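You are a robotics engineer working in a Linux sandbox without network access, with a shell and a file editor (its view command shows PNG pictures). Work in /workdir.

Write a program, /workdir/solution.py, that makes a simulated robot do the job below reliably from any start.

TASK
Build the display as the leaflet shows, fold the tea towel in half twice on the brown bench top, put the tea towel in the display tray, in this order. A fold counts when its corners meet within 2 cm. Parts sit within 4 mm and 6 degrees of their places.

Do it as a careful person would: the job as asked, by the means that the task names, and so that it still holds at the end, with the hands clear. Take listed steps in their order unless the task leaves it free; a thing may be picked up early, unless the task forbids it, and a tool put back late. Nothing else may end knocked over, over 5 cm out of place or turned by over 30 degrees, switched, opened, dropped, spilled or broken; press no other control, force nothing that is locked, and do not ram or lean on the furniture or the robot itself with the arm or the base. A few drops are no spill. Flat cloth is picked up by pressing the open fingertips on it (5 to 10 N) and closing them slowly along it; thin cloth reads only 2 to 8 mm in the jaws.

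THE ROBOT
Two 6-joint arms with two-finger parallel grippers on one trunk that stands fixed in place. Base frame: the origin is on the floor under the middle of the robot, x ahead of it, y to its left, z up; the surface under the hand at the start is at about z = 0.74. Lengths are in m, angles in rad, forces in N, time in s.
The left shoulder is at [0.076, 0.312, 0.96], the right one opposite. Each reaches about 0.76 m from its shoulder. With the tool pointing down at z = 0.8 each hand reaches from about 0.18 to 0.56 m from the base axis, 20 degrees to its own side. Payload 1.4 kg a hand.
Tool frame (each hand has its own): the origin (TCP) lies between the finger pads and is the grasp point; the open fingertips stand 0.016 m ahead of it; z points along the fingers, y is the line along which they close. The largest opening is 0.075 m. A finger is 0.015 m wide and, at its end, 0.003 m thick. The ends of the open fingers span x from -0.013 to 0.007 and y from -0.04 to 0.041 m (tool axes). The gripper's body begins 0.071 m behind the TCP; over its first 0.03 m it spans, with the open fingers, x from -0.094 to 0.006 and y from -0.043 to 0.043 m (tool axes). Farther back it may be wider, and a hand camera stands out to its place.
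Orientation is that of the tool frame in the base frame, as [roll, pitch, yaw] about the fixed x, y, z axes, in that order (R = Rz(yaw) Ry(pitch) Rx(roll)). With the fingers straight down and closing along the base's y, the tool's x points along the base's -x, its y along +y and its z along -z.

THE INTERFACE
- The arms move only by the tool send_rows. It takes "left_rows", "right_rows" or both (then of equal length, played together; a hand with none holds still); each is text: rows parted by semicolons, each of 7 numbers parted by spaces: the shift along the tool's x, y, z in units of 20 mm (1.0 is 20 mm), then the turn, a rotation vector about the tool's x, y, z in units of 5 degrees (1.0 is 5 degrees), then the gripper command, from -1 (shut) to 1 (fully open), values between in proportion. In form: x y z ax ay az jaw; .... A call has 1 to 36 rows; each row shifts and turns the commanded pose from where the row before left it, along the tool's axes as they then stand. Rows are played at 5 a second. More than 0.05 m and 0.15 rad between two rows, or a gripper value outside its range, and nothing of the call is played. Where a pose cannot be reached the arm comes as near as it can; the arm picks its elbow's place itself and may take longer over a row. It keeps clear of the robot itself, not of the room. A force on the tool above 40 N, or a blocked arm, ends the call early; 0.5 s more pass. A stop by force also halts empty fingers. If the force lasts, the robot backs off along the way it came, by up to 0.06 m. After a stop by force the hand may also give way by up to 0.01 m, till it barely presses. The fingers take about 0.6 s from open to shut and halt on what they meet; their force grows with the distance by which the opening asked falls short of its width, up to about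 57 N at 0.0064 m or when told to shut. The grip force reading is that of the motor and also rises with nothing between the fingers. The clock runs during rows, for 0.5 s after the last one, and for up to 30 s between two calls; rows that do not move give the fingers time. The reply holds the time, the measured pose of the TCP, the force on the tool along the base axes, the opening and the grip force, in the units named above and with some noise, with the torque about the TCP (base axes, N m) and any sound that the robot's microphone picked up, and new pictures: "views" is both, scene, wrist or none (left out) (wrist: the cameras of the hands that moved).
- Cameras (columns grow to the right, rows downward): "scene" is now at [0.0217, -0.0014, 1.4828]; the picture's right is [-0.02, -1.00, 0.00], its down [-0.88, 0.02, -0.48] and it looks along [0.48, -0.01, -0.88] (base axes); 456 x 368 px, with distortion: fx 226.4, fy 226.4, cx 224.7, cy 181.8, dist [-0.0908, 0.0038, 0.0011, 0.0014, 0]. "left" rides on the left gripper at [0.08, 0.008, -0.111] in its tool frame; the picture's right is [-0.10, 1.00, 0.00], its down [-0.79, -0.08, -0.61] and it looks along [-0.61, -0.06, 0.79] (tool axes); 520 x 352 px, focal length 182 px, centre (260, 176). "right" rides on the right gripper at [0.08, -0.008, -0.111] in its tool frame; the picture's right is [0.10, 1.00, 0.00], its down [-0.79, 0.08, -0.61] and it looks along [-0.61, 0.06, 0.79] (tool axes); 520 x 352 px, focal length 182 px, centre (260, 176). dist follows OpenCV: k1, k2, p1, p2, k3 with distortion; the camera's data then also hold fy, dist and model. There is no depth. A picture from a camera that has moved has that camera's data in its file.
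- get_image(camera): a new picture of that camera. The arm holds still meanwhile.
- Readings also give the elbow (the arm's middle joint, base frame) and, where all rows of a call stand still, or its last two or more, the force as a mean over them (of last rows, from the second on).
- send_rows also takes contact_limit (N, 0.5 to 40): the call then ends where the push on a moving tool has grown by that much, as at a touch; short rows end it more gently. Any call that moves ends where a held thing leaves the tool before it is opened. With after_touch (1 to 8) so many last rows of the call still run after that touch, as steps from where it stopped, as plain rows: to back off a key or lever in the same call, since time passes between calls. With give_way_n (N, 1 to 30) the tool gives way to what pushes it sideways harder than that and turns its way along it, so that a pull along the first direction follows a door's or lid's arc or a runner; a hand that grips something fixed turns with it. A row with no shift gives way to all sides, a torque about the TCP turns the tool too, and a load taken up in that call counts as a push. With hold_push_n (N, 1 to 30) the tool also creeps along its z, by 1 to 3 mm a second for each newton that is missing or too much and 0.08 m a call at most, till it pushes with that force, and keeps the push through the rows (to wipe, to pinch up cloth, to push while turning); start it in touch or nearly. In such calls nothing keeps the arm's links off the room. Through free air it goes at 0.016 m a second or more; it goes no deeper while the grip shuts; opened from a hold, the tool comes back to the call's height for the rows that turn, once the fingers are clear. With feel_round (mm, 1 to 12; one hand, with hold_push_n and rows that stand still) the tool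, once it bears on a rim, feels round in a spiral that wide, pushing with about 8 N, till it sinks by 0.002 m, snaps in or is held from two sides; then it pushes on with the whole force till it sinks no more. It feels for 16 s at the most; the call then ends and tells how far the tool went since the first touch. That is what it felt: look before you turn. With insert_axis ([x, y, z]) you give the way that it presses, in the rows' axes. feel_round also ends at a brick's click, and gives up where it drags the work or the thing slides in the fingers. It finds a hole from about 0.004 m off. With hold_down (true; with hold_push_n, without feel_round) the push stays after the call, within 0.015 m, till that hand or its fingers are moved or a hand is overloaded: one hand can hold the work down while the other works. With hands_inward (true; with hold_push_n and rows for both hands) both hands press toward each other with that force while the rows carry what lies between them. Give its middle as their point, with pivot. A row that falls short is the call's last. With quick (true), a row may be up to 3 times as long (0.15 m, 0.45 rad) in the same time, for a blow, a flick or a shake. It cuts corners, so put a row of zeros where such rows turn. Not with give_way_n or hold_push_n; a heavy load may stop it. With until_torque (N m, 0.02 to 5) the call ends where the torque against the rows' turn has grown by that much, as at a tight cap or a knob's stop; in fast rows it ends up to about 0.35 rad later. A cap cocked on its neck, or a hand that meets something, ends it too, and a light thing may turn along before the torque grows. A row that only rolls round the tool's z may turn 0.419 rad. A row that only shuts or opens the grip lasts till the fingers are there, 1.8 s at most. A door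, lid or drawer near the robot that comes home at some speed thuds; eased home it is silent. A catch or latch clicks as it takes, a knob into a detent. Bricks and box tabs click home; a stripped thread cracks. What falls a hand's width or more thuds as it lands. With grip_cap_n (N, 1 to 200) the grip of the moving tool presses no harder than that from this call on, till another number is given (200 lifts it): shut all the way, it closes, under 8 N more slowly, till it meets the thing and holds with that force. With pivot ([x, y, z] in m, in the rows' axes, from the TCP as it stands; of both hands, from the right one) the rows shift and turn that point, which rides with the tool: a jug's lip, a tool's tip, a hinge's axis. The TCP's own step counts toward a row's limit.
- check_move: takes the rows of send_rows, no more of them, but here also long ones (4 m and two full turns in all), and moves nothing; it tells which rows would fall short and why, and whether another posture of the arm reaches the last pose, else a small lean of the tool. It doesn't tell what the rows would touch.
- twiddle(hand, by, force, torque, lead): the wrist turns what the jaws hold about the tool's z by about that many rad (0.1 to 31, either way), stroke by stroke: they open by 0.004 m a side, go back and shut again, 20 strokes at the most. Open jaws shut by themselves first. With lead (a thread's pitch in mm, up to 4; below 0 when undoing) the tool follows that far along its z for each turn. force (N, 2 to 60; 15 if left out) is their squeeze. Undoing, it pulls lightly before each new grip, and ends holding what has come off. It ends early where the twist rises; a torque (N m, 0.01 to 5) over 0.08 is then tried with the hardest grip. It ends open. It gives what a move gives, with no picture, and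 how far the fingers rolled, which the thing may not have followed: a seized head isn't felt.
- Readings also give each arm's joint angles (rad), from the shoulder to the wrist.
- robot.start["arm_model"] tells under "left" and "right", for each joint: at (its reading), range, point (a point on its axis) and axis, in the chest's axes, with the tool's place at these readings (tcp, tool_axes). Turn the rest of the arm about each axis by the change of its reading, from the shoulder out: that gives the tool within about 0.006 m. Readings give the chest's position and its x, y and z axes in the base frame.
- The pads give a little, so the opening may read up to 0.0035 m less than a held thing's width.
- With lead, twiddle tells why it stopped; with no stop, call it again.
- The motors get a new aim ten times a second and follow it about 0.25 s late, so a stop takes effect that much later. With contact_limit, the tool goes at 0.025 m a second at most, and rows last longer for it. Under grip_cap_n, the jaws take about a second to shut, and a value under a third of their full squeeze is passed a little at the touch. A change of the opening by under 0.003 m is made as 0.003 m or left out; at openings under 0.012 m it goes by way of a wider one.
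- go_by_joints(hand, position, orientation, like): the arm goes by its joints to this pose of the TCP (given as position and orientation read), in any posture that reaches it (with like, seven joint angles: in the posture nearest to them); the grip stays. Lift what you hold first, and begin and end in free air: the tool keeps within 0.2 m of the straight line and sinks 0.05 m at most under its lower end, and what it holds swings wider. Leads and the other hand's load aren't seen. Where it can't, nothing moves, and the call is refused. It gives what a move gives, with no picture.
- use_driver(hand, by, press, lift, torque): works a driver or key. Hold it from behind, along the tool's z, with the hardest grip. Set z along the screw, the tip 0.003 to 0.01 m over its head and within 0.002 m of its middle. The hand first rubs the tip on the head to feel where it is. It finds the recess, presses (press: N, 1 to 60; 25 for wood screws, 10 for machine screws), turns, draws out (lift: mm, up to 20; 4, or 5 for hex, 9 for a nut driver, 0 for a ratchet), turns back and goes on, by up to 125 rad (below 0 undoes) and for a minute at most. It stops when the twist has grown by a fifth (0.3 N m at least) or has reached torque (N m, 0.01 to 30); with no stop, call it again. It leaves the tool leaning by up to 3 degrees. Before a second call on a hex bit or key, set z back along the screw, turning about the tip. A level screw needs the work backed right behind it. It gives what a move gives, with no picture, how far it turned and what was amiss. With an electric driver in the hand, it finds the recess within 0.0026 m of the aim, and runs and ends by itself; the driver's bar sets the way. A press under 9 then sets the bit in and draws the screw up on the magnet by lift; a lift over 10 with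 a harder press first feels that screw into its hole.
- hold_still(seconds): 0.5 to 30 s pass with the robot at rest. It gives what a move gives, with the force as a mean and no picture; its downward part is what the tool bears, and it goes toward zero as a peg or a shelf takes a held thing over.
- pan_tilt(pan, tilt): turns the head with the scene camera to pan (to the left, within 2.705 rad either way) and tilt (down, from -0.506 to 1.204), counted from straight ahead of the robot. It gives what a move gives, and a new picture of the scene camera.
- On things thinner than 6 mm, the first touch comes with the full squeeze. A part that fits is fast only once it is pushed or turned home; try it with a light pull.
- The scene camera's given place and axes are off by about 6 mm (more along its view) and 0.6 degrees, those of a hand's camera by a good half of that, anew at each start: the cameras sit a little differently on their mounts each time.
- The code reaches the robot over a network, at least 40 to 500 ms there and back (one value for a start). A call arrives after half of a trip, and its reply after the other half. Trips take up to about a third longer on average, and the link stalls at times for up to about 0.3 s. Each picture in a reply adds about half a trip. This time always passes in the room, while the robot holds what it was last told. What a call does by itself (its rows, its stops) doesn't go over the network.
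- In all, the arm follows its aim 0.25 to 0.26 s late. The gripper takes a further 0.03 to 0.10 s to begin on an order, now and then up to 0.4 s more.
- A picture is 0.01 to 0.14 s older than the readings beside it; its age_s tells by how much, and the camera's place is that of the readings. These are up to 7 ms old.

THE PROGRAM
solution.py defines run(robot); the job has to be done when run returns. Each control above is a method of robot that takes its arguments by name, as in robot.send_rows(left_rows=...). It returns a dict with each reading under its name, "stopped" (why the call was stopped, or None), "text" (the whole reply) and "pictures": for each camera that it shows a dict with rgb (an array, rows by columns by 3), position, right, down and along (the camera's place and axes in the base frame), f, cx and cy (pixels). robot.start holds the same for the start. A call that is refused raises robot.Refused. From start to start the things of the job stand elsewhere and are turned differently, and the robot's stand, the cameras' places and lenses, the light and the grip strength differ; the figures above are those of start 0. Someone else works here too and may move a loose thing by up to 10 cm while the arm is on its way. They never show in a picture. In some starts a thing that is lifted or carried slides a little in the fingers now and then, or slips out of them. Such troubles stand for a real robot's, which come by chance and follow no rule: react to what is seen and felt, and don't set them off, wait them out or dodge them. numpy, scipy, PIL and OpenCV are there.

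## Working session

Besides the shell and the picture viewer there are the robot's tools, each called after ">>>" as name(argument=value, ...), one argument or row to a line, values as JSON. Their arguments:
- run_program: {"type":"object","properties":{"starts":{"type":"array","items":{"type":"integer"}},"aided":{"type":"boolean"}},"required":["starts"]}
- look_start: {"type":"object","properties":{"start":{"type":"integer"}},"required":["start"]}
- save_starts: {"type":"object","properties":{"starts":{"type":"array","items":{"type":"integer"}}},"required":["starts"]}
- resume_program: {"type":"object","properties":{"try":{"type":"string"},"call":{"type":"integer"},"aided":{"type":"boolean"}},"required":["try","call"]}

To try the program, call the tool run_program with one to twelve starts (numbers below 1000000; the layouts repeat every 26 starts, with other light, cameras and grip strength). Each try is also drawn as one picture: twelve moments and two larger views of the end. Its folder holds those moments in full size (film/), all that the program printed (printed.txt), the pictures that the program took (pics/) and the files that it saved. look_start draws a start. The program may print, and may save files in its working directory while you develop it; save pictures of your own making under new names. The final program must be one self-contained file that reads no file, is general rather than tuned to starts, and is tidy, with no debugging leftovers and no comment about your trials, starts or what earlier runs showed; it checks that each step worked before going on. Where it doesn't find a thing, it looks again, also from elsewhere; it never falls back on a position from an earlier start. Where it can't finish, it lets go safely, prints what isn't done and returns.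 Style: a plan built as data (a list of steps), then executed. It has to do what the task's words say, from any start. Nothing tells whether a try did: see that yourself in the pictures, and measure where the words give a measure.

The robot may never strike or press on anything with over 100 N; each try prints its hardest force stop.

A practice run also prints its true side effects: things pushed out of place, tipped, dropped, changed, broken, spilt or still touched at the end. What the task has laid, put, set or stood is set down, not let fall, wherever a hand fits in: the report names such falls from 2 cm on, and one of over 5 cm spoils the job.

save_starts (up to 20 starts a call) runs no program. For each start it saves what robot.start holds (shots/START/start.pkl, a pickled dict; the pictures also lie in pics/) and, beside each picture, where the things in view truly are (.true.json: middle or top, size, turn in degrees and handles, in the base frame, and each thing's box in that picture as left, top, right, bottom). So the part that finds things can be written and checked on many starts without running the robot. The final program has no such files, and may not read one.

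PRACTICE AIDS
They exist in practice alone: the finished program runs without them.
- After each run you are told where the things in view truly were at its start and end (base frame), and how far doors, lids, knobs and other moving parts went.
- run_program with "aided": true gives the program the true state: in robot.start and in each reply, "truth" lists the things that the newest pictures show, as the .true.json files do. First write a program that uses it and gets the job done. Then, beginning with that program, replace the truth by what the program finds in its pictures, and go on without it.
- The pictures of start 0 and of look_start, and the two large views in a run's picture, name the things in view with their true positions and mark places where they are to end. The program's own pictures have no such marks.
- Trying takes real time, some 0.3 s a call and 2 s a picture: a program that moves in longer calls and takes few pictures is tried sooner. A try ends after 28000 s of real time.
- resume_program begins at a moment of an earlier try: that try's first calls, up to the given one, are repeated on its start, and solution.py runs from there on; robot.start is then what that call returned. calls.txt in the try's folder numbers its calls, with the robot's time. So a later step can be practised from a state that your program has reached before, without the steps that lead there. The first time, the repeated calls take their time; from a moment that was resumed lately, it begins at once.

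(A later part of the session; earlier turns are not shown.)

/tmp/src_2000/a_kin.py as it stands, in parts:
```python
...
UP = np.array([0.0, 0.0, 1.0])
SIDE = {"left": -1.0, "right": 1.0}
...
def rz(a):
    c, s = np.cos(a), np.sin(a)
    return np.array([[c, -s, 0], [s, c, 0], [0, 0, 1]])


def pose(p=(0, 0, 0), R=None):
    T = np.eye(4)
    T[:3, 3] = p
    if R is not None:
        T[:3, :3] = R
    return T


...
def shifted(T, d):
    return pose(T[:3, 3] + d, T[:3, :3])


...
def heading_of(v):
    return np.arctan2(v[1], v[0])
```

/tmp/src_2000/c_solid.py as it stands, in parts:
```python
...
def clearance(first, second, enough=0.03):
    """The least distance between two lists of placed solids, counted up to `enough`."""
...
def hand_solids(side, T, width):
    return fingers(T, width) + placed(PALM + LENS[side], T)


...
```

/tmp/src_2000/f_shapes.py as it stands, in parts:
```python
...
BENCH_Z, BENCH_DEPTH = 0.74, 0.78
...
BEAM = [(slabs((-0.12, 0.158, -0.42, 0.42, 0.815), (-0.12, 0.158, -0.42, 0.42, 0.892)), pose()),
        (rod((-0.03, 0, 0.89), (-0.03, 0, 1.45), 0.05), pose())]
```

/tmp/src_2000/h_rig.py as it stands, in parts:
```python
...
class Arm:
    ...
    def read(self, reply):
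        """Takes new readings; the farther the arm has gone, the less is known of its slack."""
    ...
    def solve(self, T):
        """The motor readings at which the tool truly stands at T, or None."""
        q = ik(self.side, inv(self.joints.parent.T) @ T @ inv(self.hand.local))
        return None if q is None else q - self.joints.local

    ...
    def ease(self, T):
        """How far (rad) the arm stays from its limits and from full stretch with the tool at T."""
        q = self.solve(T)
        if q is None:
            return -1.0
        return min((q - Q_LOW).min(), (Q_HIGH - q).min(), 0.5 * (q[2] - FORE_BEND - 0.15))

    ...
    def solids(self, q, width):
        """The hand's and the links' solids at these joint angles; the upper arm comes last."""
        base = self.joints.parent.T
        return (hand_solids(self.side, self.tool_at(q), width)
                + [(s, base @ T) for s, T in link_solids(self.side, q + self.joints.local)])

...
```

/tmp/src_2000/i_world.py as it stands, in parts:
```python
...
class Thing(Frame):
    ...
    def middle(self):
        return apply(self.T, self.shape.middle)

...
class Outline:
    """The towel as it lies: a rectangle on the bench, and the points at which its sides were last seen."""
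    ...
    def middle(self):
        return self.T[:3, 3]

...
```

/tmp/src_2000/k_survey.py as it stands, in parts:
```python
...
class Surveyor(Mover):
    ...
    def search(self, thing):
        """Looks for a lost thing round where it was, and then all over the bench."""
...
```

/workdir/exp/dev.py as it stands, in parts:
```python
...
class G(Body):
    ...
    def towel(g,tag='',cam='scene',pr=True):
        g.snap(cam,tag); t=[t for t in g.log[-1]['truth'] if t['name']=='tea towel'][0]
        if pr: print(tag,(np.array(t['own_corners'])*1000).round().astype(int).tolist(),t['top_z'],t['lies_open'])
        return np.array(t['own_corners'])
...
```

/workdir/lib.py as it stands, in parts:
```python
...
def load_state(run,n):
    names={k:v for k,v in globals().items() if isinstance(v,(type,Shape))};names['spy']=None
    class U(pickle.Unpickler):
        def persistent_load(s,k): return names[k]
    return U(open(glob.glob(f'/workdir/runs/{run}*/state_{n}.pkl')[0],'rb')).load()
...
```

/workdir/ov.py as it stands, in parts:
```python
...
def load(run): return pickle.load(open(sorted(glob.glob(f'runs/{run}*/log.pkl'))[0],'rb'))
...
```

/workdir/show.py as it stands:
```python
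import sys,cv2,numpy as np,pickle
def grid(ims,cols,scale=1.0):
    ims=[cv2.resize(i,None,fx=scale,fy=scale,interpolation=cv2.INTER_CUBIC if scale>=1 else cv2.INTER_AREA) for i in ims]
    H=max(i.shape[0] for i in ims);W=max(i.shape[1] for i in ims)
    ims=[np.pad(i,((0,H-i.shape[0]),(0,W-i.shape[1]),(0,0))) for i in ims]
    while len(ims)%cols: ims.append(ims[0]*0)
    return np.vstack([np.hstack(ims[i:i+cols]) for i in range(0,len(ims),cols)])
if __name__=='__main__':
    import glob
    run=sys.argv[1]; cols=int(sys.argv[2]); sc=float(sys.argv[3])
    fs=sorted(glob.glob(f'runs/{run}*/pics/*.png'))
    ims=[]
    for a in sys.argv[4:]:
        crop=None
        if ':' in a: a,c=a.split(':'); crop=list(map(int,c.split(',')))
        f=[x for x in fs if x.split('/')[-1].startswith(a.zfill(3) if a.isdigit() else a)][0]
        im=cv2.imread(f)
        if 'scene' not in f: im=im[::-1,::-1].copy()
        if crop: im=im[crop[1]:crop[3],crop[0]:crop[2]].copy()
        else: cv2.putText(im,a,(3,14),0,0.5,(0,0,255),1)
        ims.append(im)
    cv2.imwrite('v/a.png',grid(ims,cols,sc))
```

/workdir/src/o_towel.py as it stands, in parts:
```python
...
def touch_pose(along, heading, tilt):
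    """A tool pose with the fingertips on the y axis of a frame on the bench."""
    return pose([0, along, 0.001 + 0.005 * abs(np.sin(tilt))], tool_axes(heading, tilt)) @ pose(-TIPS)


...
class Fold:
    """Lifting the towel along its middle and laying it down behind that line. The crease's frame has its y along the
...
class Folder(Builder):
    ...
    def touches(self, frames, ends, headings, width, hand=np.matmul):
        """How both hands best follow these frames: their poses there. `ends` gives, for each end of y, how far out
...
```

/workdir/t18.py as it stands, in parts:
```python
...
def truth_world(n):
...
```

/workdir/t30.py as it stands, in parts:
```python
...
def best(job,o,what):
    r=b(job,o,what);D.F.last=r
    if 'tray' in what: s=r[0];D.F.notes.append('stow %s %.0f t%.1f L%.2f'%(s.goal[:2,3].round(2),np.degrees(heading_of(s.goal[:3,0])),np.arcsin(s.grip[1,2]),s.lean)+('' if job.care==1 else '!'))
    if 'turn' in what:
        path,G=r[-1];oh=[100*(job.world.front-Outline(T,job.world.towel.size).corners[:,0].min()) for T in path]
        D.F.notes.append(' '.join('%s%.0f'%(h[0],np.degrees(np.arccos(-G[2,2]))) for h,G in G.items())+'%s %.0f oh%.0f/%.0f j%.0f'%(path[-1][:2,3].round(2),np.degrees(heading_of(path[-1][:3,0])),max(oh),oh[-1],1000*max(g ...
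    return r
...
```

View /workdir/v/a.png

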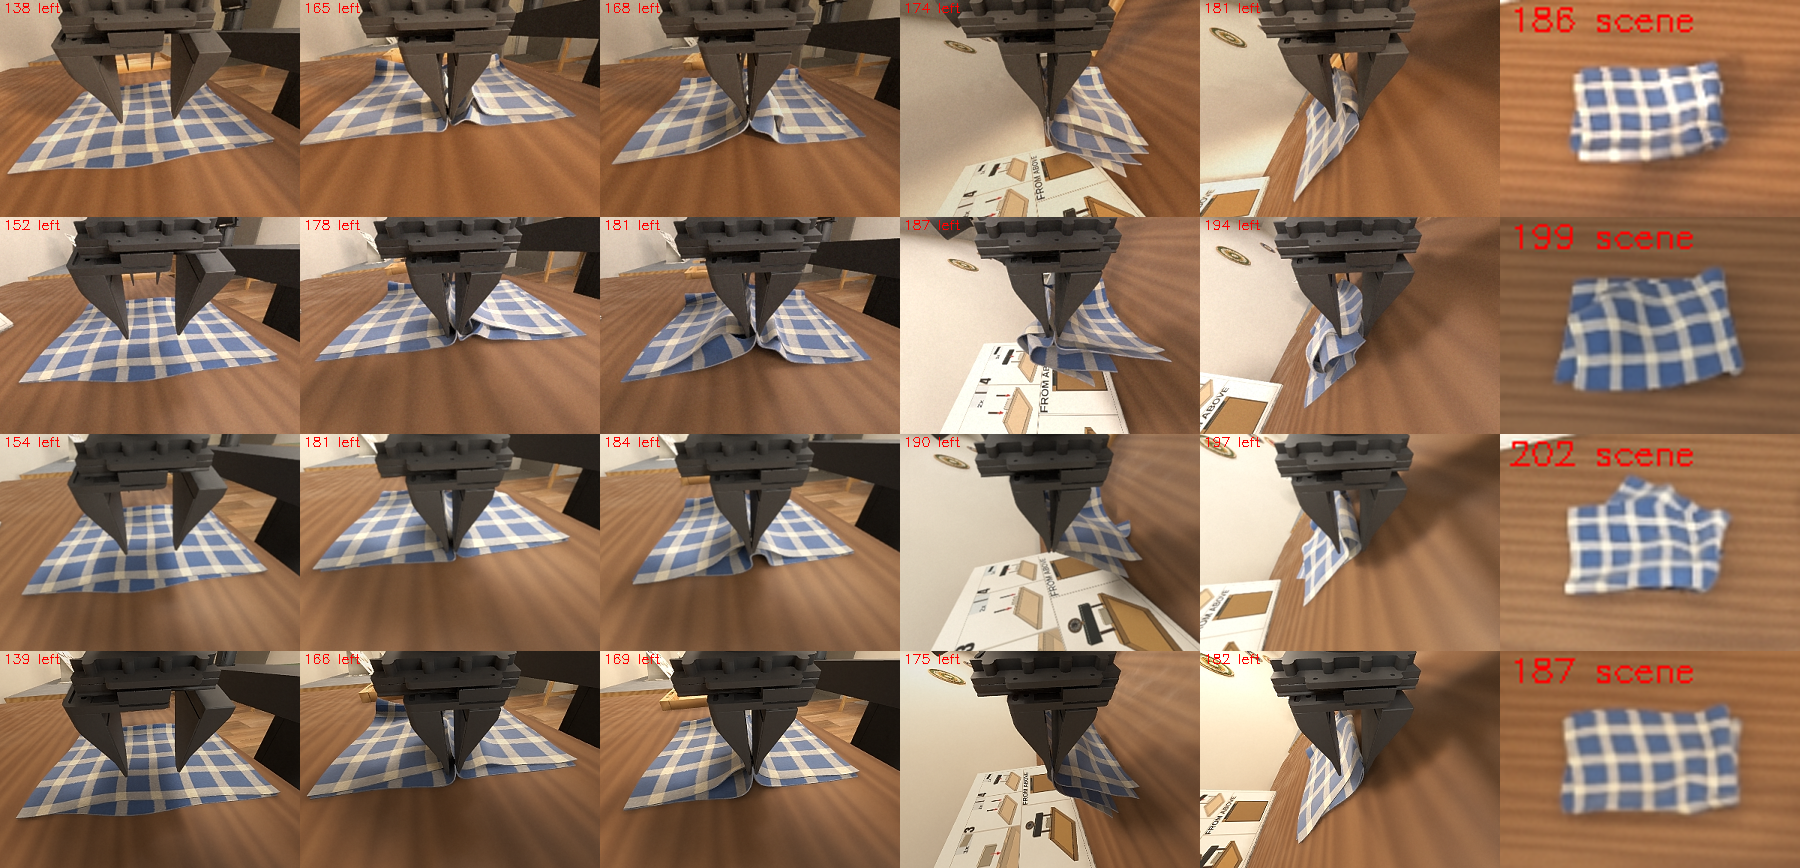

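```bash
cd /workdir && cat dry.py | head -80; python3 - <<'E'
import json,glob,numpy as np
for n in range(26):
    f=glob.glob('/workdir/shots/%d/pics/*scene*.true.json'%n)
    if not f: continue
    J=json.load(open(f[0]));J=J if isinstance(J,list) else J['things']
    t=[t for t in J if 'towel' in t['name']][0];C=np.array(t['own_corners']);d=C[3]-C[0]+C[2]-C[1]
    y=[t for t in J if t['name']=='display tray'][0]
    print(n,t['centre'][:2],'yaw %.0f'%(np.degrees(np.arctan2(d[1],d[0]))-90),'tray',y['centre'][:2],y['yaw'],end=' | ' if n%2==0 else '\n')
E
```

```text
"""dry.py SEED layouts... : kinematic dry run of the plan (perception replaced by truth plus noise)"""
from lib import *
from t18 import truth_world
import traceback
DEAD_BAND[:]=0;BACKLASH[:]=0
class Fake:
    Refused=Exception
    def __init__(s,job): s.job=job;s.n=0;s.rows=0;s.grip={h:0 for h in SIDE}
def play(rig,aims,jaws=None,**o):
    rows=rig.rows_for(aims,jaws or {});F.n+=1;F.rows+=len(next(iter(rows.values())))
    for h,r in rows.items():
        a=rig.arm[h];a.aim=a.joints.q=np.clip(r[-1][:6],Q_LOW,Q_HIGH);a.jaw=r[-1][6];a.width=max((a.jaw+1)/2*OPENING,F.grip[h])
        over=np.abs(a.aim-r[-1][:6]).max()
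        if over>0.02: F.notes.append('limit %s %.2f'%(h,over))
    rig.stopped=None;return True
Rig.play=play;Arm.learn=lambda a:None
World.picture=lambda w,c:c;World.turn_head=lambda w,*a:'scene';World.orient_tray=lambda *a:None
World.see=lambda w,v,t:True
def wrapm(cls,name,before=None,after=None):
    f=getattr(cls,name)
    def g(*a,**k):
        if before: before(*a)
        r=f(*a,**k)
        if after: after(*a)
        return r
    setattr(cls,name,g)
def noisy(job,side,thing,grasp):
    a=job.arm[side];pads=pose(UP*PAD);d=np.clip(F.rng.normal(0,1,6),-2,2)*np.r_[.002,.0003,.002,.01,.04,.01]
    thing.local=pads@step(d)@inv(pads)@thing.local
wrapm(Job,'grip',lambda j,h,t,g:F.grip.__setitem__(h,g.width),noisy)
wrapm(Job,'drag_tray',lambda j,*a:F.grip.__setitem__('right',0.006))
wrapm(Job,'let_go',lambda j,h,*a:F.grip.__setitem__(h,0))
Entry.holds=lambda *a:True
def slide(job,part,e):
    job.rig.move('right',e.over(0)@inv(part.local));ok=F.rng.random()<0.8
    if ok: job.rig.move('right',e.seat@inv(part.local))
    w=job.world;w.tray.local=w.tray.local@step(F.rng.normal(0,1,6)*np.r_[.002,.002,0,0,0,.01]);return ok
Job.slide_in=slide
for nm in 'pick set_down hand_over insert drag_tray'.split():
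    wrapm(Job,nm,lambda j,*a,nm=nm:F.notes.append(nm[0]+''.join(x[0].upper() for x in a if isinstance(x,str))+('' if j.care==1 else '(%.1f)'%j.care)))
def dry(n,seed,first=4,last=99):
    global F
    w,job=truth_world(n);F=Fake(job);F.rng=np.random.default_rng([seed,n]);F.notes=[];t0=time.time()
    for h,a in w.arm.items():
        T=a.tool;a.joints.local=np.radians(F.rng.normal(0,1,6)*[.25,1,1.7,3,1.2,2.5]);a.joints.q=a.aim=a.solve(T);a.width=OPENING;a.jaw=1
        a.joints.parent.local=pose(F.rng.normal(0,.006,3))
    try:
        for name,f,*a in make_plan(job)[first:last+1]: F.notes.append('|');f(*a)
    except Exception as e: F.notes.append('FAIL '+repr(e)+' < '.join(f.name for f in traceback.extract_tb(e.__traceback__)[::-1][:5]))
    print(n,' '.join(F.notes),'%.0fs'%(time.time()-t0),flush=True);return job
if __name__=='__main__':
    for n in map(int,sys.argv[2:]): dry(n,int(sys.argv[1]))
0 [0.445, 0.11] yaw -1 tray [0.516, -0.34] -53.0 | 1 [0.541, 0.031] yaw -1 tray [0.551, -0.407] 26.0
2 [0.445, -0.09] yaw -1 tray [0.507, -0.542] 55.0 | 3 [0.375, 0.009] yaw -4 tray [0.502, -0.433] 29.0
4 [0.474, -0.019] yaw -7 tray [0.487, -0.455] 38.0 | 5 [0.445, -0.04] yaw -1 tray [0.487, -0.419] 94.0
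6 [0.412, -0.098] yaw -4 tray [0.566, -0.542] 91.0 | 7 [0.445, 0.06] yaw -1 tray [0.54, -0.397] 119.0
8 [0.422, 0.04] yaw -1 tray [0.445, -0.388] 3.0 | 9 [0.345, 0.06] yaw -1 tray [0.337, -0.321] -95.0
10 [0.414, 0.072] yaw -4 tray [0.45, -0.376] -89.0 | 11 [0.447, 0.047] yaw -12 tray [0.382, -0.369] -12.0
12 [0.395, -0.04] yaw -1 tray [0.426, -0.482] 85.0 | 13 [0.395, 0.01] yaw -1 tray [0.436, -0.398] -71.0
14 [0.445, -0.04] yaw -1 tray [0.549, -0.425] 86.0 | 15 [0.395, 0.11] yaw -1 tray [0.479, -0.342] 103.0
16 [0.384, 0.043] yaw 2 tray [0.428, -0.381] 16.0 | 17 [0.445, 0.06] yaw -1 tray [0.548, -0.372] 111.0
18 [0.445, -0.09] yaw -1 tray [0.515, -0.532] 43.0 | 19 [0.495, 0.118] yaw 3 tray [0.517, -0.351] 17.0
20 [0.464, 0.094] yaw -1 tray [0.493, -0.347] -9.0 | 21 [0.379, -0.048] yaw -6 tray [0.417, -0.504] -8.0
22 [0.395, -0.04] yaw -1 tray [0.492, -0.461] 81.0 | 23 [0.445, -0.09] yaw -1 tray [0.453, -0.516] -94.0
24 [0.416, 0.038] yaw -3 tray [0.461, -0.358] 67.0 | 25 [0.497, 0.075] yaw 1 tray [0.484, -0.41] -53.0
```

```bash
cd /workdir && cat src/a_kin.py | sed -n 60,137p; cat src/c_solid.py | sed -n 55,109p; grep -n "def building_place" -A22 src/n_display.py
```

```text
def apply(T, pts):
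    return np.asarray(pts, float) @ T[:3, :3].T + T[:3, 3]


def shifted(T, d):
    return pose(T[:3, 3] + d, T[:3, :3])


def wrap(a):
    return (a + np.pi) % (2 * np.pi) - np.pi


def tool_axes(heading, tilt=0.0):
    """Fingers down, the camera looking along `heading`; `tilt` swings the fingers that way."""
    return rz(heading) @ ry(np.pi / 2 - tilt) @ TOOL_AT_ZERO


def arm_base(side):
    return np.array([0.06, -0.3 * SIDE[side], 0.96])


def links(side, q):
    """Shoulder, elbow, wrist joint, wrist centre and the tool's pose for six joint angles."""
    s = SIDE[side]
    A = rz(s * q[0])
    shoulder = arm_base(side) + A[:, 0] * 0.02
    elbow = shoulder + A @ np.array([np.sin(q[1]), 0, np.cos(q[1])]) * UPPER
    a = q[1] + q[2] - FORE_BEND
    joint = elbow + A @ np.array([np.sin(a), 0, np.cos(a)]) * FORE
    B = A @ ry(q[1] + q[2] + q[3] - np.pi / 2)
    centre = joint + B[:, 0] * WRIST
    R = B @ rz(-s * (q[4] - np.pi / 2)) @ rx(s * q[5]) @ TOOL_AT_ZERO
    return shoulder, elbow, joint, centre, pose(centre + R @ WRIST_TO_TCP, R)


def fk(side, q):
    return links(side, q)[4]


def ik(side, T):
    """Elbow-up joint angles for a tool pose, or None where the arm is too short."""
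    s = SIDE[side]
    R = T[:3, :3]
    w = T[:3, 3] - R @ WRIST_TO_TCP - arm_base(side)
    azimuth = np.arctan2(w[1], w[0])
    M = rz(-azimuth) @ R @ TOOL_AT_ZERO.T
    pitch = np.arctan2(-M[2, 0], M[0, 0])
    yaw = np.arcsin(np.clip(M[1, 0], -1, 1))
    roll = np.arctan2(-M[1, 2], M[1, 1])
    r = np.hypot(w[0], w[1]) - 0.02 - WRIST * np.cos(pitch)
    z = w[2] + WRIST * np.sin(pitch)
    c = (r * r + z * z - UPPER ** 2 - FORE ** 2) / (2 * UPPER * FORE)
    if abs(c) > 1:
        return None
    bend = np.arccos(c)
    q1 = np.arctan2(r, z) - np.arctan2(FORE * np.sin(bend), UPPER + FORE * np.cos(bend))
    q2 = bend + FORE_BEND
    return np.array([s * azimuth, q1, q2, pitch + np.pi / 2 - q1 - q2, np.pi / 2 - s * yaw, s * roll])


def blend(A, B, t):
    R = rot(rotvec(B[:3, :3] @ A[:3, :3].T) * t) @ A[:3, :3]
    return pose(A[:3, 3] + (B[:3, 3] - A[:3, 3]) * t, R)


def gap(A, B):
    """Distance and angle between two poses."""
    return np.linalg.norm(A[:3, 3] - B[:3, 3]), np.linalg.norm(rotvec(A[:3, :3].T @ B[:3, :3]))


def line(A, B, stride=0.025, turn=0.1):
    d, a = gap(A, B)
    n = max(1, int(np.ceil(max(d / stride, a / turn))))
    return [blend(A, B, (k + 1) / n) for k in range(n)]


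def heading_of(v):
    return np.arctan2(v[1], v[0])

def clearance(first, second, enough=0.03):
    """The least distance between two lists of placed solids, counted up to `enough`."""
    if not first or not second:
        return enough
    A, B = ([(apply(T, s.middle), s.radius) for s, T in group] for group in (first, second))
    apart = np.linalg.norm(np.array([c for c, _ in A])[:, None] - np.array([c for c, _ in B]), axis=2)
    apart -= np.array([r for _, r in A])[:, None] + np.array([r for _, r in B])
    least = enough
    for i, j in zip(*np.nonzero(apart < enough)):
        (a, Ta), (b, Tb) = first[i], second[j]
        D = inv(Tb) @ Ta
        if b.distance(apply(D, a.middle)) - a.radius < least:
            least = min(least, b.distance(apply(D, a.skin)).min(), a.distance(apply(inv(D), b.skin)).min())
    return least


def slide_path(start, goal, corners, outlines, margin):
    """Poses that slide a body with these corners toward a goal, swerving round others as seen from above."""
    ways, path, shift = np.array([rz(angle)[0] for angle in np.radians(np.arange(0, 360, 3))]), [start], np.zeros(3)
    for k, T in enumerate(line(start, goal, 0.012, 0.06) + [goal] * 20):
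        shift *= max(0, 1 - 0.007 / (np.linalg.norm(shift) + 1e-9))
        for outline in outlines * 2:
            needs = (outline @ ways.T).max(0) - ((apply(T, corners) + shift) @ ways.T).min(0) + min(margin, 0.005 * k)
            shift += ways[needs.argmin()] * max(0, needs.min())
        if sum(gap(path[-1], shifted(T, shift))) > 0.003:
            path.append(shifted(T, shift))
    return path


FINGER = [slabs((-0.005, 0.005, 0, 0.003, 0.016), (-0.052, 0.005, 0, 0.014, -0.034), (-0.052, 0.005, 0, 0.022, -0.066)),
          slabs((-0.052, -0.040, 0, 0.014, -0.034), (-0.094, -0.040, 0, 0.024, -0.052), (-0.094, 0.005, 0, 0.024, -0.069))]
FINGERS = {1: FINGER, -1: [Solid(s.corners * [1, -1, 1]) for s in FINGER]}
PALM = [slabs((-0.092, 0.002, -0.042, 0.042, -0.061), (-0.088, -0.004, -0.042, 0.042, -0.088)),
        slabs((-0.095, -0.060, -0.016, 0.016, -0.090), (-0.095, -0.060, -0.016, 0.016, -0.112)),
        rod([-0.044, 0, -0.088], [-0.044, 0, -0.200], 0.032, 10)]
LENS = {side: [rod([0.075, -0.008 * s, -0.105], [0.093, -0.008 * s, -0.128], 0.017, 6),
               rod([-0.02, 0, -0.125], [0.085, -0.008 * s, -0.118], 0.005, 4)] for side, s in SIDE.items()}
UPPER_ARM = rod([0, 0, -0.03], [0, 0, UPPER + 0.03], 0.05, 6)
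FOREARM = rod([0, 0, -0.03], [0, 0, FORE + 0.03], 0.045, 6)
WRIST_MOTOR = slabs((-WRIST - 0.03, 0.032, -0.036, 0.036, 0.028), (-0.035, 0.032, -0.032, 0.032, 0.098))


def fingers(T, width):
    return [(s, T @ pose([0, sign * width / 2, 0])) for sign in FINGERS for s in FINGERS[sign]]


def hand_solids(side, T, width):
    return fingers(T, width) + placed(PALM + LENS[side], T)


def link_solids(side, q):
    shoulder, elbow, joint, centre, _ = links(side, q)
    wrist = pose(centre, rz(SIDE[side] * q[0]) @ ry(q[1] + q[2] + q[3] - np.pi / 2))
    return [(WRIST_MOTOR, wrist), (FOREARM, frame_along(elbow, joint)), (UPPER_ARM, frame_along(shoulder, elbow))]
119:    def building_place(self):
120-        towel = self.world.towel.corners
121-        return pose([max(0.36, towel[:, 0].min() + 0.09), towel[:, 1].min() - 0.06 - RAIL_Y, BENCH_Z])
122-
123-    def entries(self, part, grasp, socket):
124-        """The entries by which the right hand can bring a part into its socket with this grasp, the best first."""
125-        arm, count = self.arm["right"], 24 if part.shape is POST else 2
126-        obstacles = self.obstacles("right", [part], other_arm=False)
127-
128-        def awkward(turn):
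129-            T = socket.T @ pose(R=rz(turn)) @ grasp.T
130-            return -arm.comfort(T) - 0.25 * T[1, 2]
131-
132-        for turn in sorted(np.arange(count) * 2 * np.pi / count, key=awkward)[:8]:
133-            if not self.can_hold("right", part, grasp, socket.T @ pose(R=rz(turn)), 0.003, True):
134-                continue
135-            if part.shape in (POST, HOOP):
136-                closing = unit(rz(turn) @ grasp.T[:3, 1] * (1, 1, 0))
137-                ways = [(np.cross(closing, UP), s * closing) for s in (1, -1)]
138-            else:
139-                ways = [(a * X_AXIS, b * Y_AXIS) for a in (1, -1) for b in (1, -1)]
140-            entries = [Entry(socket, part.shape, turn, *axes) for axes in ways]
141-            for entry in sorted(entries, key=lambda e: (e.over(0) @ grasp.T)[2, 2] - arm.comfort(e.over(0) @ grasp.T)):
```

```bash
cd /workdir && cat > t113.py <<'E'
from dry import *
import dry as D
w,job=truth_world(5);job.care=1.0
for t in w.things: t.known=False
def pinch_ok(x,y,yaw,ends,lift=0.2):
    C=pose([x,y,BENCH_Z],rz(np.pi+np.radians(yaw)))
    r=job.touches([C,shifted(C,UP*0.03),shifted(C,UP*lift)],ends,[np.pi/2],0.052)
    return r and '%.0f/%.0f'%tuple(np.degrees(np.arccos(-G[2,2])) for G in r.values())
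for name,ends in (('short',{1:(0.058,0.5),-1:(0.058,0.5)}),('mid',{1:(0.092,0.0),-1:(0.098,0.45)}),('flat',{1:(0.14,0),-1:(0.14,0)})):
    print(name)
    for yaw in (0,30,45,60,75,90):
        print(yaw,end=': ')
        for x in (0.36,0.42,0.48):
            for y in (-0.1,0,0.1): print('%6s'%(pinch_ok(x,y,yaw,ends) or '-'),end='')
            print(' |',end='')
        print(flush=True)
E
time python3 t113.py
```

```text
short
0:  26/33 26/33 33/26 | 33/26 33/33 26/33 |     - 33/33     - |
30:      -     -     - |     -     -     - |     -     -     - |
45:      -     -     - |     -     -     - |     -     -     - |
60:      -     -     - |     -     -     - |     -     -     - |
75:      -     -     - |     -     -     - |     -     -     - |
90:      -     -     - |     -     -     - |     -     -     - |
mid
0:   26/9 26/26 26/26 | 26/17 26/33 26/33 |     - 33/43     - |
30:  33/11     -     - |     -     -     - |     -     -     - |
45:  33/11     -     - |     -     -     - |     -     -     - |
60:      -     -     - |     -     -     - |     -     -     - |
75:      -     -     - |     -     -     - |     -     -     - |
90:      -     -     - |     -     -     - |     -     -     - |
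flat
0:   26/0 17/17  0/26 |     - 26/26     - |     - 39/39     - |
30:  17/11     -     - | 17/23     -     - |     -     -     - |
45:   9/11     -     - | 17/23     -     - |     -     -     - |
60:      -     -     - |     -     -     - |     -     -     - |
75:      -     -     - |     -     -     - |     -     -     - |
90:      -     -     - |     -     -     - |     -     -     - |
real	0m3.484s
user	0m3.581s
sys	0m0.061s
```

```bash
cd /workdir && cat > t113.py <<'E'
from dry import *
import dry as D
w,job=truth_world(5);job.care=1.0
for t in w.things: t.known=False
def pinch_ok(x,y,yaw,outs,lift=0.2):
    C=pose([x,y,BENCH_Z],rz(np.pi+np.radians(yaw)));best=None
    for way in (1,-1):
      ch=[]
      for side,s in SIDE.items():
        arm=job.arm[side];r=[];e=s*way
        for h in (1,-1):
            for tilt in np.arange(-0.75,0.76,0.15):
                G=touch_pose(e*outs,h*np.pi/2,tilt);P=[shifted(C@G,UP*z) for z in (0,0.05,lift)]
                if all(arm.ease(T)>0.08 and clearance(hand_solids(side,T,0.05),BEAM,0.012)>=0.012 for T in P): r.append((abs(tilt),h*e,tilt*h*e,[arm.solids(arm.solve(T),0.05) for T in P]))
        ch.append(r)
      for a,b in sorted(product(*ch),key=lambda p:max(p[0][0],p[1][0])+.1*(p[0][0]+p[1][0])):
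        if best and max(a[0],b[0])>=best[0]: break
        if all(clearance(u,v)>0.02 for u,v in zip(a[3],b[3])): best=(max(a[0],b[0]),'%s%+.0f/%s%+.0f'%(' oi'[a[1]],-a[2]*10,' oi'[b[1]],-b[2]*10));break
    return best and best[1]
for name,outs in (('short',0.058),('mid',0.095),('flat',0.14)):
    print(name)
    for yaw in (0,30,45,60,75,90):
        print('%2d'%yaw,end=': ')
        for x in (0.36,0.42,0.48):
            for y in (-0.1,0,0.1): print('%8s'%(pinch_ok(x,y,yaw,outs) or '-'),end='')
            print(' |',end='')
        print(flush=True)
E
time python3 t113.py
```

```text
short
 0: Traceback (most recent call last):
  File "/workdir/t113.py", line 25, in <module>
    for y in (-0.1,0,0.1): print('%8s'%(pinch_ok(x,y,yaw,outs) or '-'),end='')
                                        ~~~~~~~~^^^^^^^^^^^^^^
  File "/workdir/t113.py", line 18, in pinch_ok
    if all(clearance(u,v)>0.02 for u,v in zip(a[3],b[3])): best=(max(a[0],b[0]),'%s%+.0f/%s%+.0f'%(' oi'[a[1]],-a[2]*10,' oi'[b[1]],-b[2]*10));break
                                                                                                   ~~~~~^^^^^^
TypeError: string indices must be integers, not 'float'

real	0m0.778s
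user	0m0.906s
sys	0m0.059s
```

```bash
cd /workdir && sed -i "s/' oi'\[a\[1\]\]/' io'[int(a[1])]/; s/' oi'\[b\[1\]\]/' io'[int(b[1])]/" t113.py && time python3 t113.py
```

```text
short
 0:  o+3/i+4 o+2/i+6 i+4/o+3 | o+5/i+3 o+3/i+4 i+3/o+5 | o+8/i+1 o+5/i+3 i+1/o+8 |
30:  o+5/i+3 o+5/i+3 o+5/i+3 |       -       -       - |       -       -       - |
45:  o+8/i+1       -       - |       -       -       - |       -       -       - |
60:        -       -       - |       -       -       - |       -       -       - |
75:        -       -       - |       -       -       - |       -       -       - |
90:        -       -       - |       -       -       - |       -       -       - |
mid
 0:  o+2/i+1 o+0/i+3 i+1/o+2 | o+3/i-0 i+1/i+1 i-0/o+3 | o+6/i-0 i+1/i+1 i-0/o+6 |
30:  o+3/i-0 o+3/i-0 o+0/i+4 | o+5/o+0       -       - |       -       -       - |
45:  o+3/i-0 o+5/o+0       - | o+5/o+0       -       - | o+8/o-3       -       - |
60:        -       -       - | o+8/i-3 o+8/o-3       - |       -       -       - |
75:        -       -       - |       -       -       - |       -       -       - |
90:        -       -       - |       -       -       - |       -       -       - |
flat
 0:  o+0/i-0 o+0/i-0 o+0/o+0 | o+2/i-0 o+0/i-0 o+0/o+2 | i+3/i-0 i+1/i+1 o+0/i+3 |
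30:  o+0/i-0 o+0/i-0       - | o+2/o+0       -       - | o+3/o-3       -       - |
45:  o+0/o-1 o+0/o-1       - | o+2/i-3 o+3/o-4       - | o+2/i-6       -       - |
60:        -       -       - | o+3/i-5 o+3/i-8       - | o+5/i-8       -       - |
75:        -       -       - |       -       -       - | o+8/i-8       -       - |
90:        -       -       - |       -       -       - |       -       -       - |
real	0m13.118s
user	0m13.229s
sys	0m0.046s
```

```bash
cd /workdir && cat lib.py | head -30; cat runs/056_start158/printed.txt | cut -c1-300; ls runs/056_start158/*.pkl; grep -h "in tray" runs/056_*/printed.txt | tr '\n' ' '; python3 - <<'E'
from ov import *
for s in (156,158,161,166,168,175,183,186,189,196,202):
    L=load('056_start%d'%s);t=open('runs/056_start%d/printed.txt'%s).read()
    import re
    out=[]
    for pat in (r'14:(\d+)',r'(\d+) F1',r'16:(\d+)',r'(\d+) F2',r'(\d+) S '):
        m=re.search(pat,t)
        if m:
            e=[e for e in L if e['n']>=int(m.group(1)) and e['cam']=='scene'][0]
            C=np.array([x for x in e['truth'] if x['name']=='tea towel'][0]['corners']);d=C[1]-C[0]
            out.append('%s %.0f'%(C.mean(0)[:2].round(2),(np.degrees(np.arctan2(d[1],d[0]))+45)%90-45))
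    print(s,*out)
E
```

```text
import time,glob,pickle,json,sys
for _f in sorted(glob.glob('/workdir/src/*.py')): exec(compile(open(_f).read(),_f,'exec'))
from show import grid
np.set_printoptions(precision=3,suppress=True,linewidth=180)
def wire(v,solids,scale=2,flip=True,col=(0,255,0)):
    im=cv2.resize(v.rgb[:,:,::-1].astype(np.uint8),None,fx=scale,fy=scale,interpolation=cv2.INTER_CUBIC)
    for s,T in solids:
        P=apply(inv(v.T)@T,s.skin);P=P[P[:,2]>0.01]
        if len(P)<3: continue
        uv=np.clip((v.pixels(P)+0.5)*scale-0.5,-5000,5000)
        cv2.polylines(im,[cv2.convexHull(np.rint(uv).astype(np.int32))],True,col,1)
    return im[::-1,::-1].copy() if flip else im
def load_state(run,n):
    names={k:v for k,v in globals().items() if isinstance(v,(type,Shape))};names['spy']=None
    class U(pickle.Unpickler):
        def persistent_load(s,k): return names[k]
    return U(open(glob.glob(f'/workdir/runs/{run}*/state_{n}.pkl')[0],'rb')).load()
def who(job,side,q,ignore=()):
    arm=job.arm[side];o=job.arm[OTHER[side]];mine=arm.solids(q,arm.width);held=[s for t in job.held(side) for s in placed(t.shape.solids,arm.tool_at(q)@t.local)]
    groups={t.name:t.solids for t in job.world.things if t not in job.held(side) and t not in ignore};groups.update(bench=BENCH,beam=BEAM,other=o.solids(o.q,o.width))
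    out={k:round(clearance(mine[:-1]+held,g),4) for k,g in groups.items()};out['self']=round(clearance(mine[:-3]+held,mine[-1:]),4)
    return {k:float(v) for k,v in out.items() if v<0.03}
11:26 12:62 13:77 14:91  a -23 -3 s3,0/2,-4 s6,-2/6,-6 s10,-6/8,-8 w 2.4 2.4 L0.3 s125  134 F1 W24 1,12 -20,12 t19 0.53
15:134 16:148 Trouble when trying to fold the towel again: no way to fold the towel
Trouble when trying to fold the towel again: no way to fold the towel
Trouble when trying to fold the towel again: no way to fold the towel
Trouble when trying to fold the towel again: no way to fold the towel
Trouble when trying to fold the towel again: no way to fold the towel
calls 176 sim 575s real 2581s cpu 2005s
runs/056_start158/log.pkl
runs/056_start158/state_0.pkl
runs/056_start158/state_134.pkl
runs/056_start158/state_148.pkl
runs/056_start158/state_16.pkl
runs/056_start158/state_26.pkl
runs/056_start158/state_5.pkl
runs/056_start158/state_6.pkl
runs/056_start158/state_62.pkl
runs/056_start158/state_77.pkl
runs/056_start158/state_91.pkl
  in tray [13. 20.]   in tray [24. 29.]   in tray [15. 10.]   in tray [28. 26.]   in tray [ 1. 20.]   in tray [ 5. 14.]   in tray [18.  5.]   in tray [29. 24.] 156 [ 0.44 -0.01] -21 [ 0.37 -0.  ] -4 [ 0.4  -0.01] -11 [0.46 0.  ] 2 [ 0.46 -0.32] 3
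158 [ 0.45 -0.05] -11 [ 0.37 -0.03] -3 [ 0.41 -0.  ] -9
161 [ 0.44 -0.02] -17 [0.37 0.  ] -2 [ 0.4  -0.01] -9 [0.48 0.  ] -2 [ 0.48 -0.33] 2
166 [ 0.42 -0.01] -22 [ 0.37 -0.01] -2 [ 0.38 -0.01] -14 [ 0.46 -0.05] -5 [ 0.45 -0.34] 3
168 [ 0.43 -0.01] -21 [ 0.42 -0.  ] -2 [ 0.44 -0.  ] -7 [0.45 0.  ] 0 [ 0.45 -0.32] -6
175 [0.46 0.  ] -23 [ 0.43 -0.01] -3 [ 0.44 -0.01] -7 [ 0.49 -0.01] 3 [ 0.52 -0.33] -17
183 [ 0.48 -0.01] -22 [0.41 0.  ] -3 [ 0.43 -0.01] -10 [ 0.46 -0.01] -6 [ 0.45 -0.34] -19
186 [ 0.45 -0.01] -22 [ 0.43 -0.  ] -2 [ 0.43 -0.01] -13 [ 0.46 -0.03] 5
189 [ 0.42 -0.02] -20 [ 0.37 -0.  ] -2 [ 0.41 -0.01] -9 [ 0.45 -0.06] -21
196 [ 0.46 -0.02] -22 [ 0.37 -0.  ] -3 [ 0.4  -0.01] -13 [ 0.48 -0.  ] -6 [ 0.51 -0.31] -9
202 [ 0.42 -0.01] -16 [ 0.37 -0.  ] -2 [ 0.41 -0.01] -14 [ 0.45 -0.04] -5 [ 0.46 -0.35] 0
```

```bash
cd /workdir && cat > t114.py <<'E'
from lib import *
from ov import load
job,_=load_state('056_start158',148);w=job.world
e=[e for e in load('056_start158') if e['n']>148 and e['towel'] is not None][1];C=e['towel'];print(C,w.front,w.towel.size,[(t.name,t.middle.round(2)) for t in w.things])
w.towel=Outline(pose(C.mean(0),rz(heading_of(C[1]-C[0]))),[np.linalg.norm(C[1]-C[0]),np.linalg.norm(C[2]-C[0])]);print(w.towel.size,np.degrees(heading_of(C[1]-C[0])))
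f=Fold(w.towel,pose([0.36,0,BENCH_Z],rz(np.pi)),0.6,0.6,0.1,1)
for job.care in (1,0.4):
    print(job.touches([f.crease],f.ends,[np.pi/2],f.opening,f.hand) is not None)
    for t in w.things:
        t.known=False;print(t.name,job.touches([f.crease],f.ends,[np.pi/2],f.opening,f.hand) is not None,end=' ');t.known=True
E
python3 t114.py
```

```text
[[ 0.579  0.099  0.74 ]
 [ 0.254  0.127  0.74 ]
 [ 0.559 -0.136  0.74 ]
 [ 0.234 -0.108  0.74 ]] 0.24562814070351746 [0.326 0.233] [('leaflet', array([ 0.83, -0.12,  0.87])), ('tray', array([ 0.43, -0.61,  0.75])), ('post block', array([0.46, 0.27, 0.75])), ('sign', array([0.33, 0.24, 0.77])), ('label', array([0.66, 0.18, 0.76])), ('hoop', array([0.45, 0.22, 0.79])), ('first post', array([0.47, 0.33, 0.8 ])), ('second post', array([0.46, 0.28, 0.8 ]))]
[0.326 0.236] 175.1520959334705
False
leaflet False tray False post block False sign False label False hoop True first post False second post False False
leaflet False tray False post block False sign False label False hoop True first post False second post False 
```

```bash
cd /workdir && sed -n 75,125p src/i_world.py; cat ed.py; grep -n "def park" -B1 -A16 src/*.py; grep -n "def fits" -A12 src/*.py; grep -n "def go(" -A40 src/j_moves.py
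```

```text
    def complete(self, size, front):
        """Places a side that is hidden or hangs over the bench's edge by the opposite side and the towel's known size."""
        for k, out in enumerate(FACING):
            hanging = apply(self.T, out * size[k % 2] / 2)[0] < front + 0.02
            if (hanging or len(self.seen[k]) < 0.6 * len(self.seen[k - 2])) and self.T[0, :3] @ out < -0.7:
                self.T = self.T @ pose(out * (size - self.size)[k % 2] / 2)
                self.size[k % 2] = size[k % 2]

    def fit(self, seen):
        """Moves the sides onto points that were seen on them; a side without any follows the opposite one."""
        side = np.concatenate([np.full(len(points), k) for k, points in enumerate(seen)])
        P, n = apply(inv(self.T), np.vstack(seen)), FACING[side]
        A, b = np.c_[np.eye(4)[side], np.cross(P, n)[:, 2]], (P * n).sum(1) - np.tile(self.size / 2, 2)[side]
        habit = np.array([[1, 0, 1, 0, 0], [0, 1, 0, 1, 0]])
        prior, weights = habit.T @ habit * 0.3 + np.eye(5) * 1e-4, np.ones(len(b))
        for width in (0.01, 0.005, 0.003, 0.003):
            d = np.linalg.solve(A.T @ (A * weights[:, None]) + prior, A.T @ (b * weights))
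            weights = 1 / (1 + ((A @ d - b) / width) ** 2)
        self.T = self.T @ pose(R=rz(-d[4])) @ pose([*(d[:2] - d[2:4]) / 2, 0])
        self.size, self.seen = self.size + d[:2] + d[2:4], seen


class World:
    """What is known of the robot and the things around it, and how pictures add to that."""

    def __init__(self, robot):
        self.belief = Belief()
        self.rig = Rig(robot, self.belief)
        self.arm = self.rig.arm
        self.neck = Frame(self.belief, None, stated_pose(robot.start["pictures"]["scene"]), spread(0.5, 0.05))
        self.head = Frame(self.belief, self.neck, pose(), spread(np.array([6, 6, 10]), 0.6))
        self.things = [Thing(self.belief, name, shape) for name, shape in (
            ("leaflet", LEAFLET), ("tray", TRAY), ("post block", BLOCK), ("sign", SIGN), ("label", LABEL),
            ("hoop", HOOP), ("first post", POST), ("second post", POST))]
        self.leaflet, self.tray, self.block, self.sign, self.label, self.hoop, *self.posts = self.things
        self.towel, self.front, self.stripes, self.rail_votes = None, None, np.ones(2), 0.0

    def picture(self, camera):
        picture = self.rig.robot.get_image(camera=camera)["pictures"][camera]
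        return View(picture, self.head if camera == "scene" else self.arm[camera].camera)

    def turn_head(self, pan, tilt):
        picture = self.rig.take(self.rig.robot.pan_tilt(pan=pan, tilt=tilt))["pictures"]["scene"]
        self.neck.local = stated_pose(picture)
        return View(picture, self.head)

    def screens(self, view, thing=None):
        """Everything that can hide a thing in this view."""
        out = [(s, T, 0.001) for other in self.things if other is not thing for s, T in other.solids]
        out += [(s, T, 0.004) for s, T in BEAM[:1]]
def sub(f,a,b):
    f='/workdir/src/'+f+'.py' if '/' not in f else f
    s=open(f).read();assert s.count(a)==1,(f,a,s.count(a));open(f,'w').write(s.replace(a,b))
def between(f,a,b,new):
    f='/workdir/src/'+f+'.py' if '/' not in f else f
    s=open(f).read();i=s.index(a);j=s.index(b,i+1) if b else len(s);open(f,'w').write(s[:i]+new+s[j:])
src/j_moves.py-128-
src/j_moves.py:129:    def park(self, side):
src/j_moves.py-130-        """Takes a hand out to its own side, clear of the head's view."""
src/j_moves.py-131-        self.go(side, pose([0.36, -0.56 * SIDE[side], 1.1], tool_axes(-0.35 * SIDE[side], 1.3)))
src/j_moves.py-132-
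src/j_moves.py-133-    def make_way(self, side, place):
src/j_moves.py-134-        """Parks a hand that is near a place where the other one is to work."""
src/j_moves.py-135-        if np.linalg.norm((self.arm[side].tool[:3, 3] - place)[:2]) < 0.35:
src/j_moves.py-136-            self.park(side)
src/j_moves.py-137-
src/j_moves.py-138-    def viewpoints(self, side, target, wishes, more_obstacles=()):
src/j_moves.py-139-        """Clear poses near the wished (distance, heading from the shoulder's, tilt) that look at a target."""
src/j_moves.py-140-        outward, obstacles = heading_of(target - arm_base(side)), self.obstacles(side) + list(more_obstacles)
src/j_moves.py-141-        for distance, heading, tilt in wishes:
src/j_moves.py-142-            for more in (0, 0.04, 0.08, 0.14):
src/j_moves.py-143-                T = self.within_reach(side, viewpoint(target, distance + more, outward + heading, tilt + more))
src/j_moves.py-144-                if self.fits(side, T, obstacles, 0.03):
src/j_moves.py-145-                    yield T
src/j_moves.py:65:    def fits(self, side, T, obstacles, margin, ease=0.1, **options):
src/j_moves.py-66-        """Whether a pose keeps its margins to obstacles and limits; both shrink with `care` when a plan is hard to find."""
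src/j_moves.py-67-        arm, margin = self.arm[side], max(margin * self.care, 0.0005)
src/j_moves.py-68-        return arm.ease(T) > ease * self.care and self.room(side, arm.solve(T), obstacles, enough=margin, **options) >= margin
src/j_moves.py-69-
src/j_moves.py-70-    def within_reach(self, side, T):
src/j_moves.py-71-        """The pose, drawn in toward the shoulder as far as needed."""
src/j_moves.py-72-        inward = unit((arm_base(side) - T[:3, 3]) * (1, 1, 0))
src/j_moves.py-73-        for _ in range(20):
src/j_moves.py-74-            if self.arm[side].ease(T) > 0.1:
src/j_moves.py-75-                break
src/j_moves.py-76-            T = shifted(T, inward * 0.015)
src/j_moves.py-77-        return T
112:    def go(self, side, T):
113-        """Goes to a pose through free air."""
114-        arm = self.arm[side]
115-        for _ in range(2):
116-            if not arm.aim_known:
117-                self.rig.resync(side)
118-            path = self.route(side, T)
119-            if path is None:
120-                raise Trouble(f"no clear way for the {side} arm")
121-            before = path[-2] if len(path) > 1 else arm.q
122-            path[-1:] = [before + (path[-1] - before) * share for share in (0.6, 0.9, 1.0)]
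123-            if not self.rig.track({side: path}):
124-                raise Trouble(f"something has left the {side} hand")
125-            if arm.aim_known:
126-                return
127-        raise Trouble(f"the {side} arm does not follow its aim")
128-
129-    def park(self, side):
130-        """Takes a hand out to its own side, clear of the head's view."""
131-        self.go(side, pose([0.36, -0.56 * SIDE[side], 1.1], tool_axes(-0.35 * SIDE[side], 1.3)))
132-
133-    def make_way(self, side, place):
134-        """Parks a hand that is near a place where the other one is to work."""
135-        if np.linalg.norm((self.arm[side].tool[:3, 3] - place)[:2]) < 0.35:
136-            self.park(side)
137-
138-    def viewpoints(self, side, target, wishes, more_obstacles=()):
139-        """Clear poses near the wished (distance, heading from the shoulder's, tilt) that look at a target."""
140-        outward, obstacles = heading_of(target - arm_base(side)), self.obstacles(side) + list(more_obstacles)
141-        for distance, heading, tilt in wishes:
142-            for more in (0, 0.04, 0.08, 0.14):
143-                T = self.within_reach(side, viewpoint(target, distance + more, outward + heading, tilt + more))
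144-                if self.fits(side, T, obstacles, 0.03):
145-                    yield T
146-                    break
```

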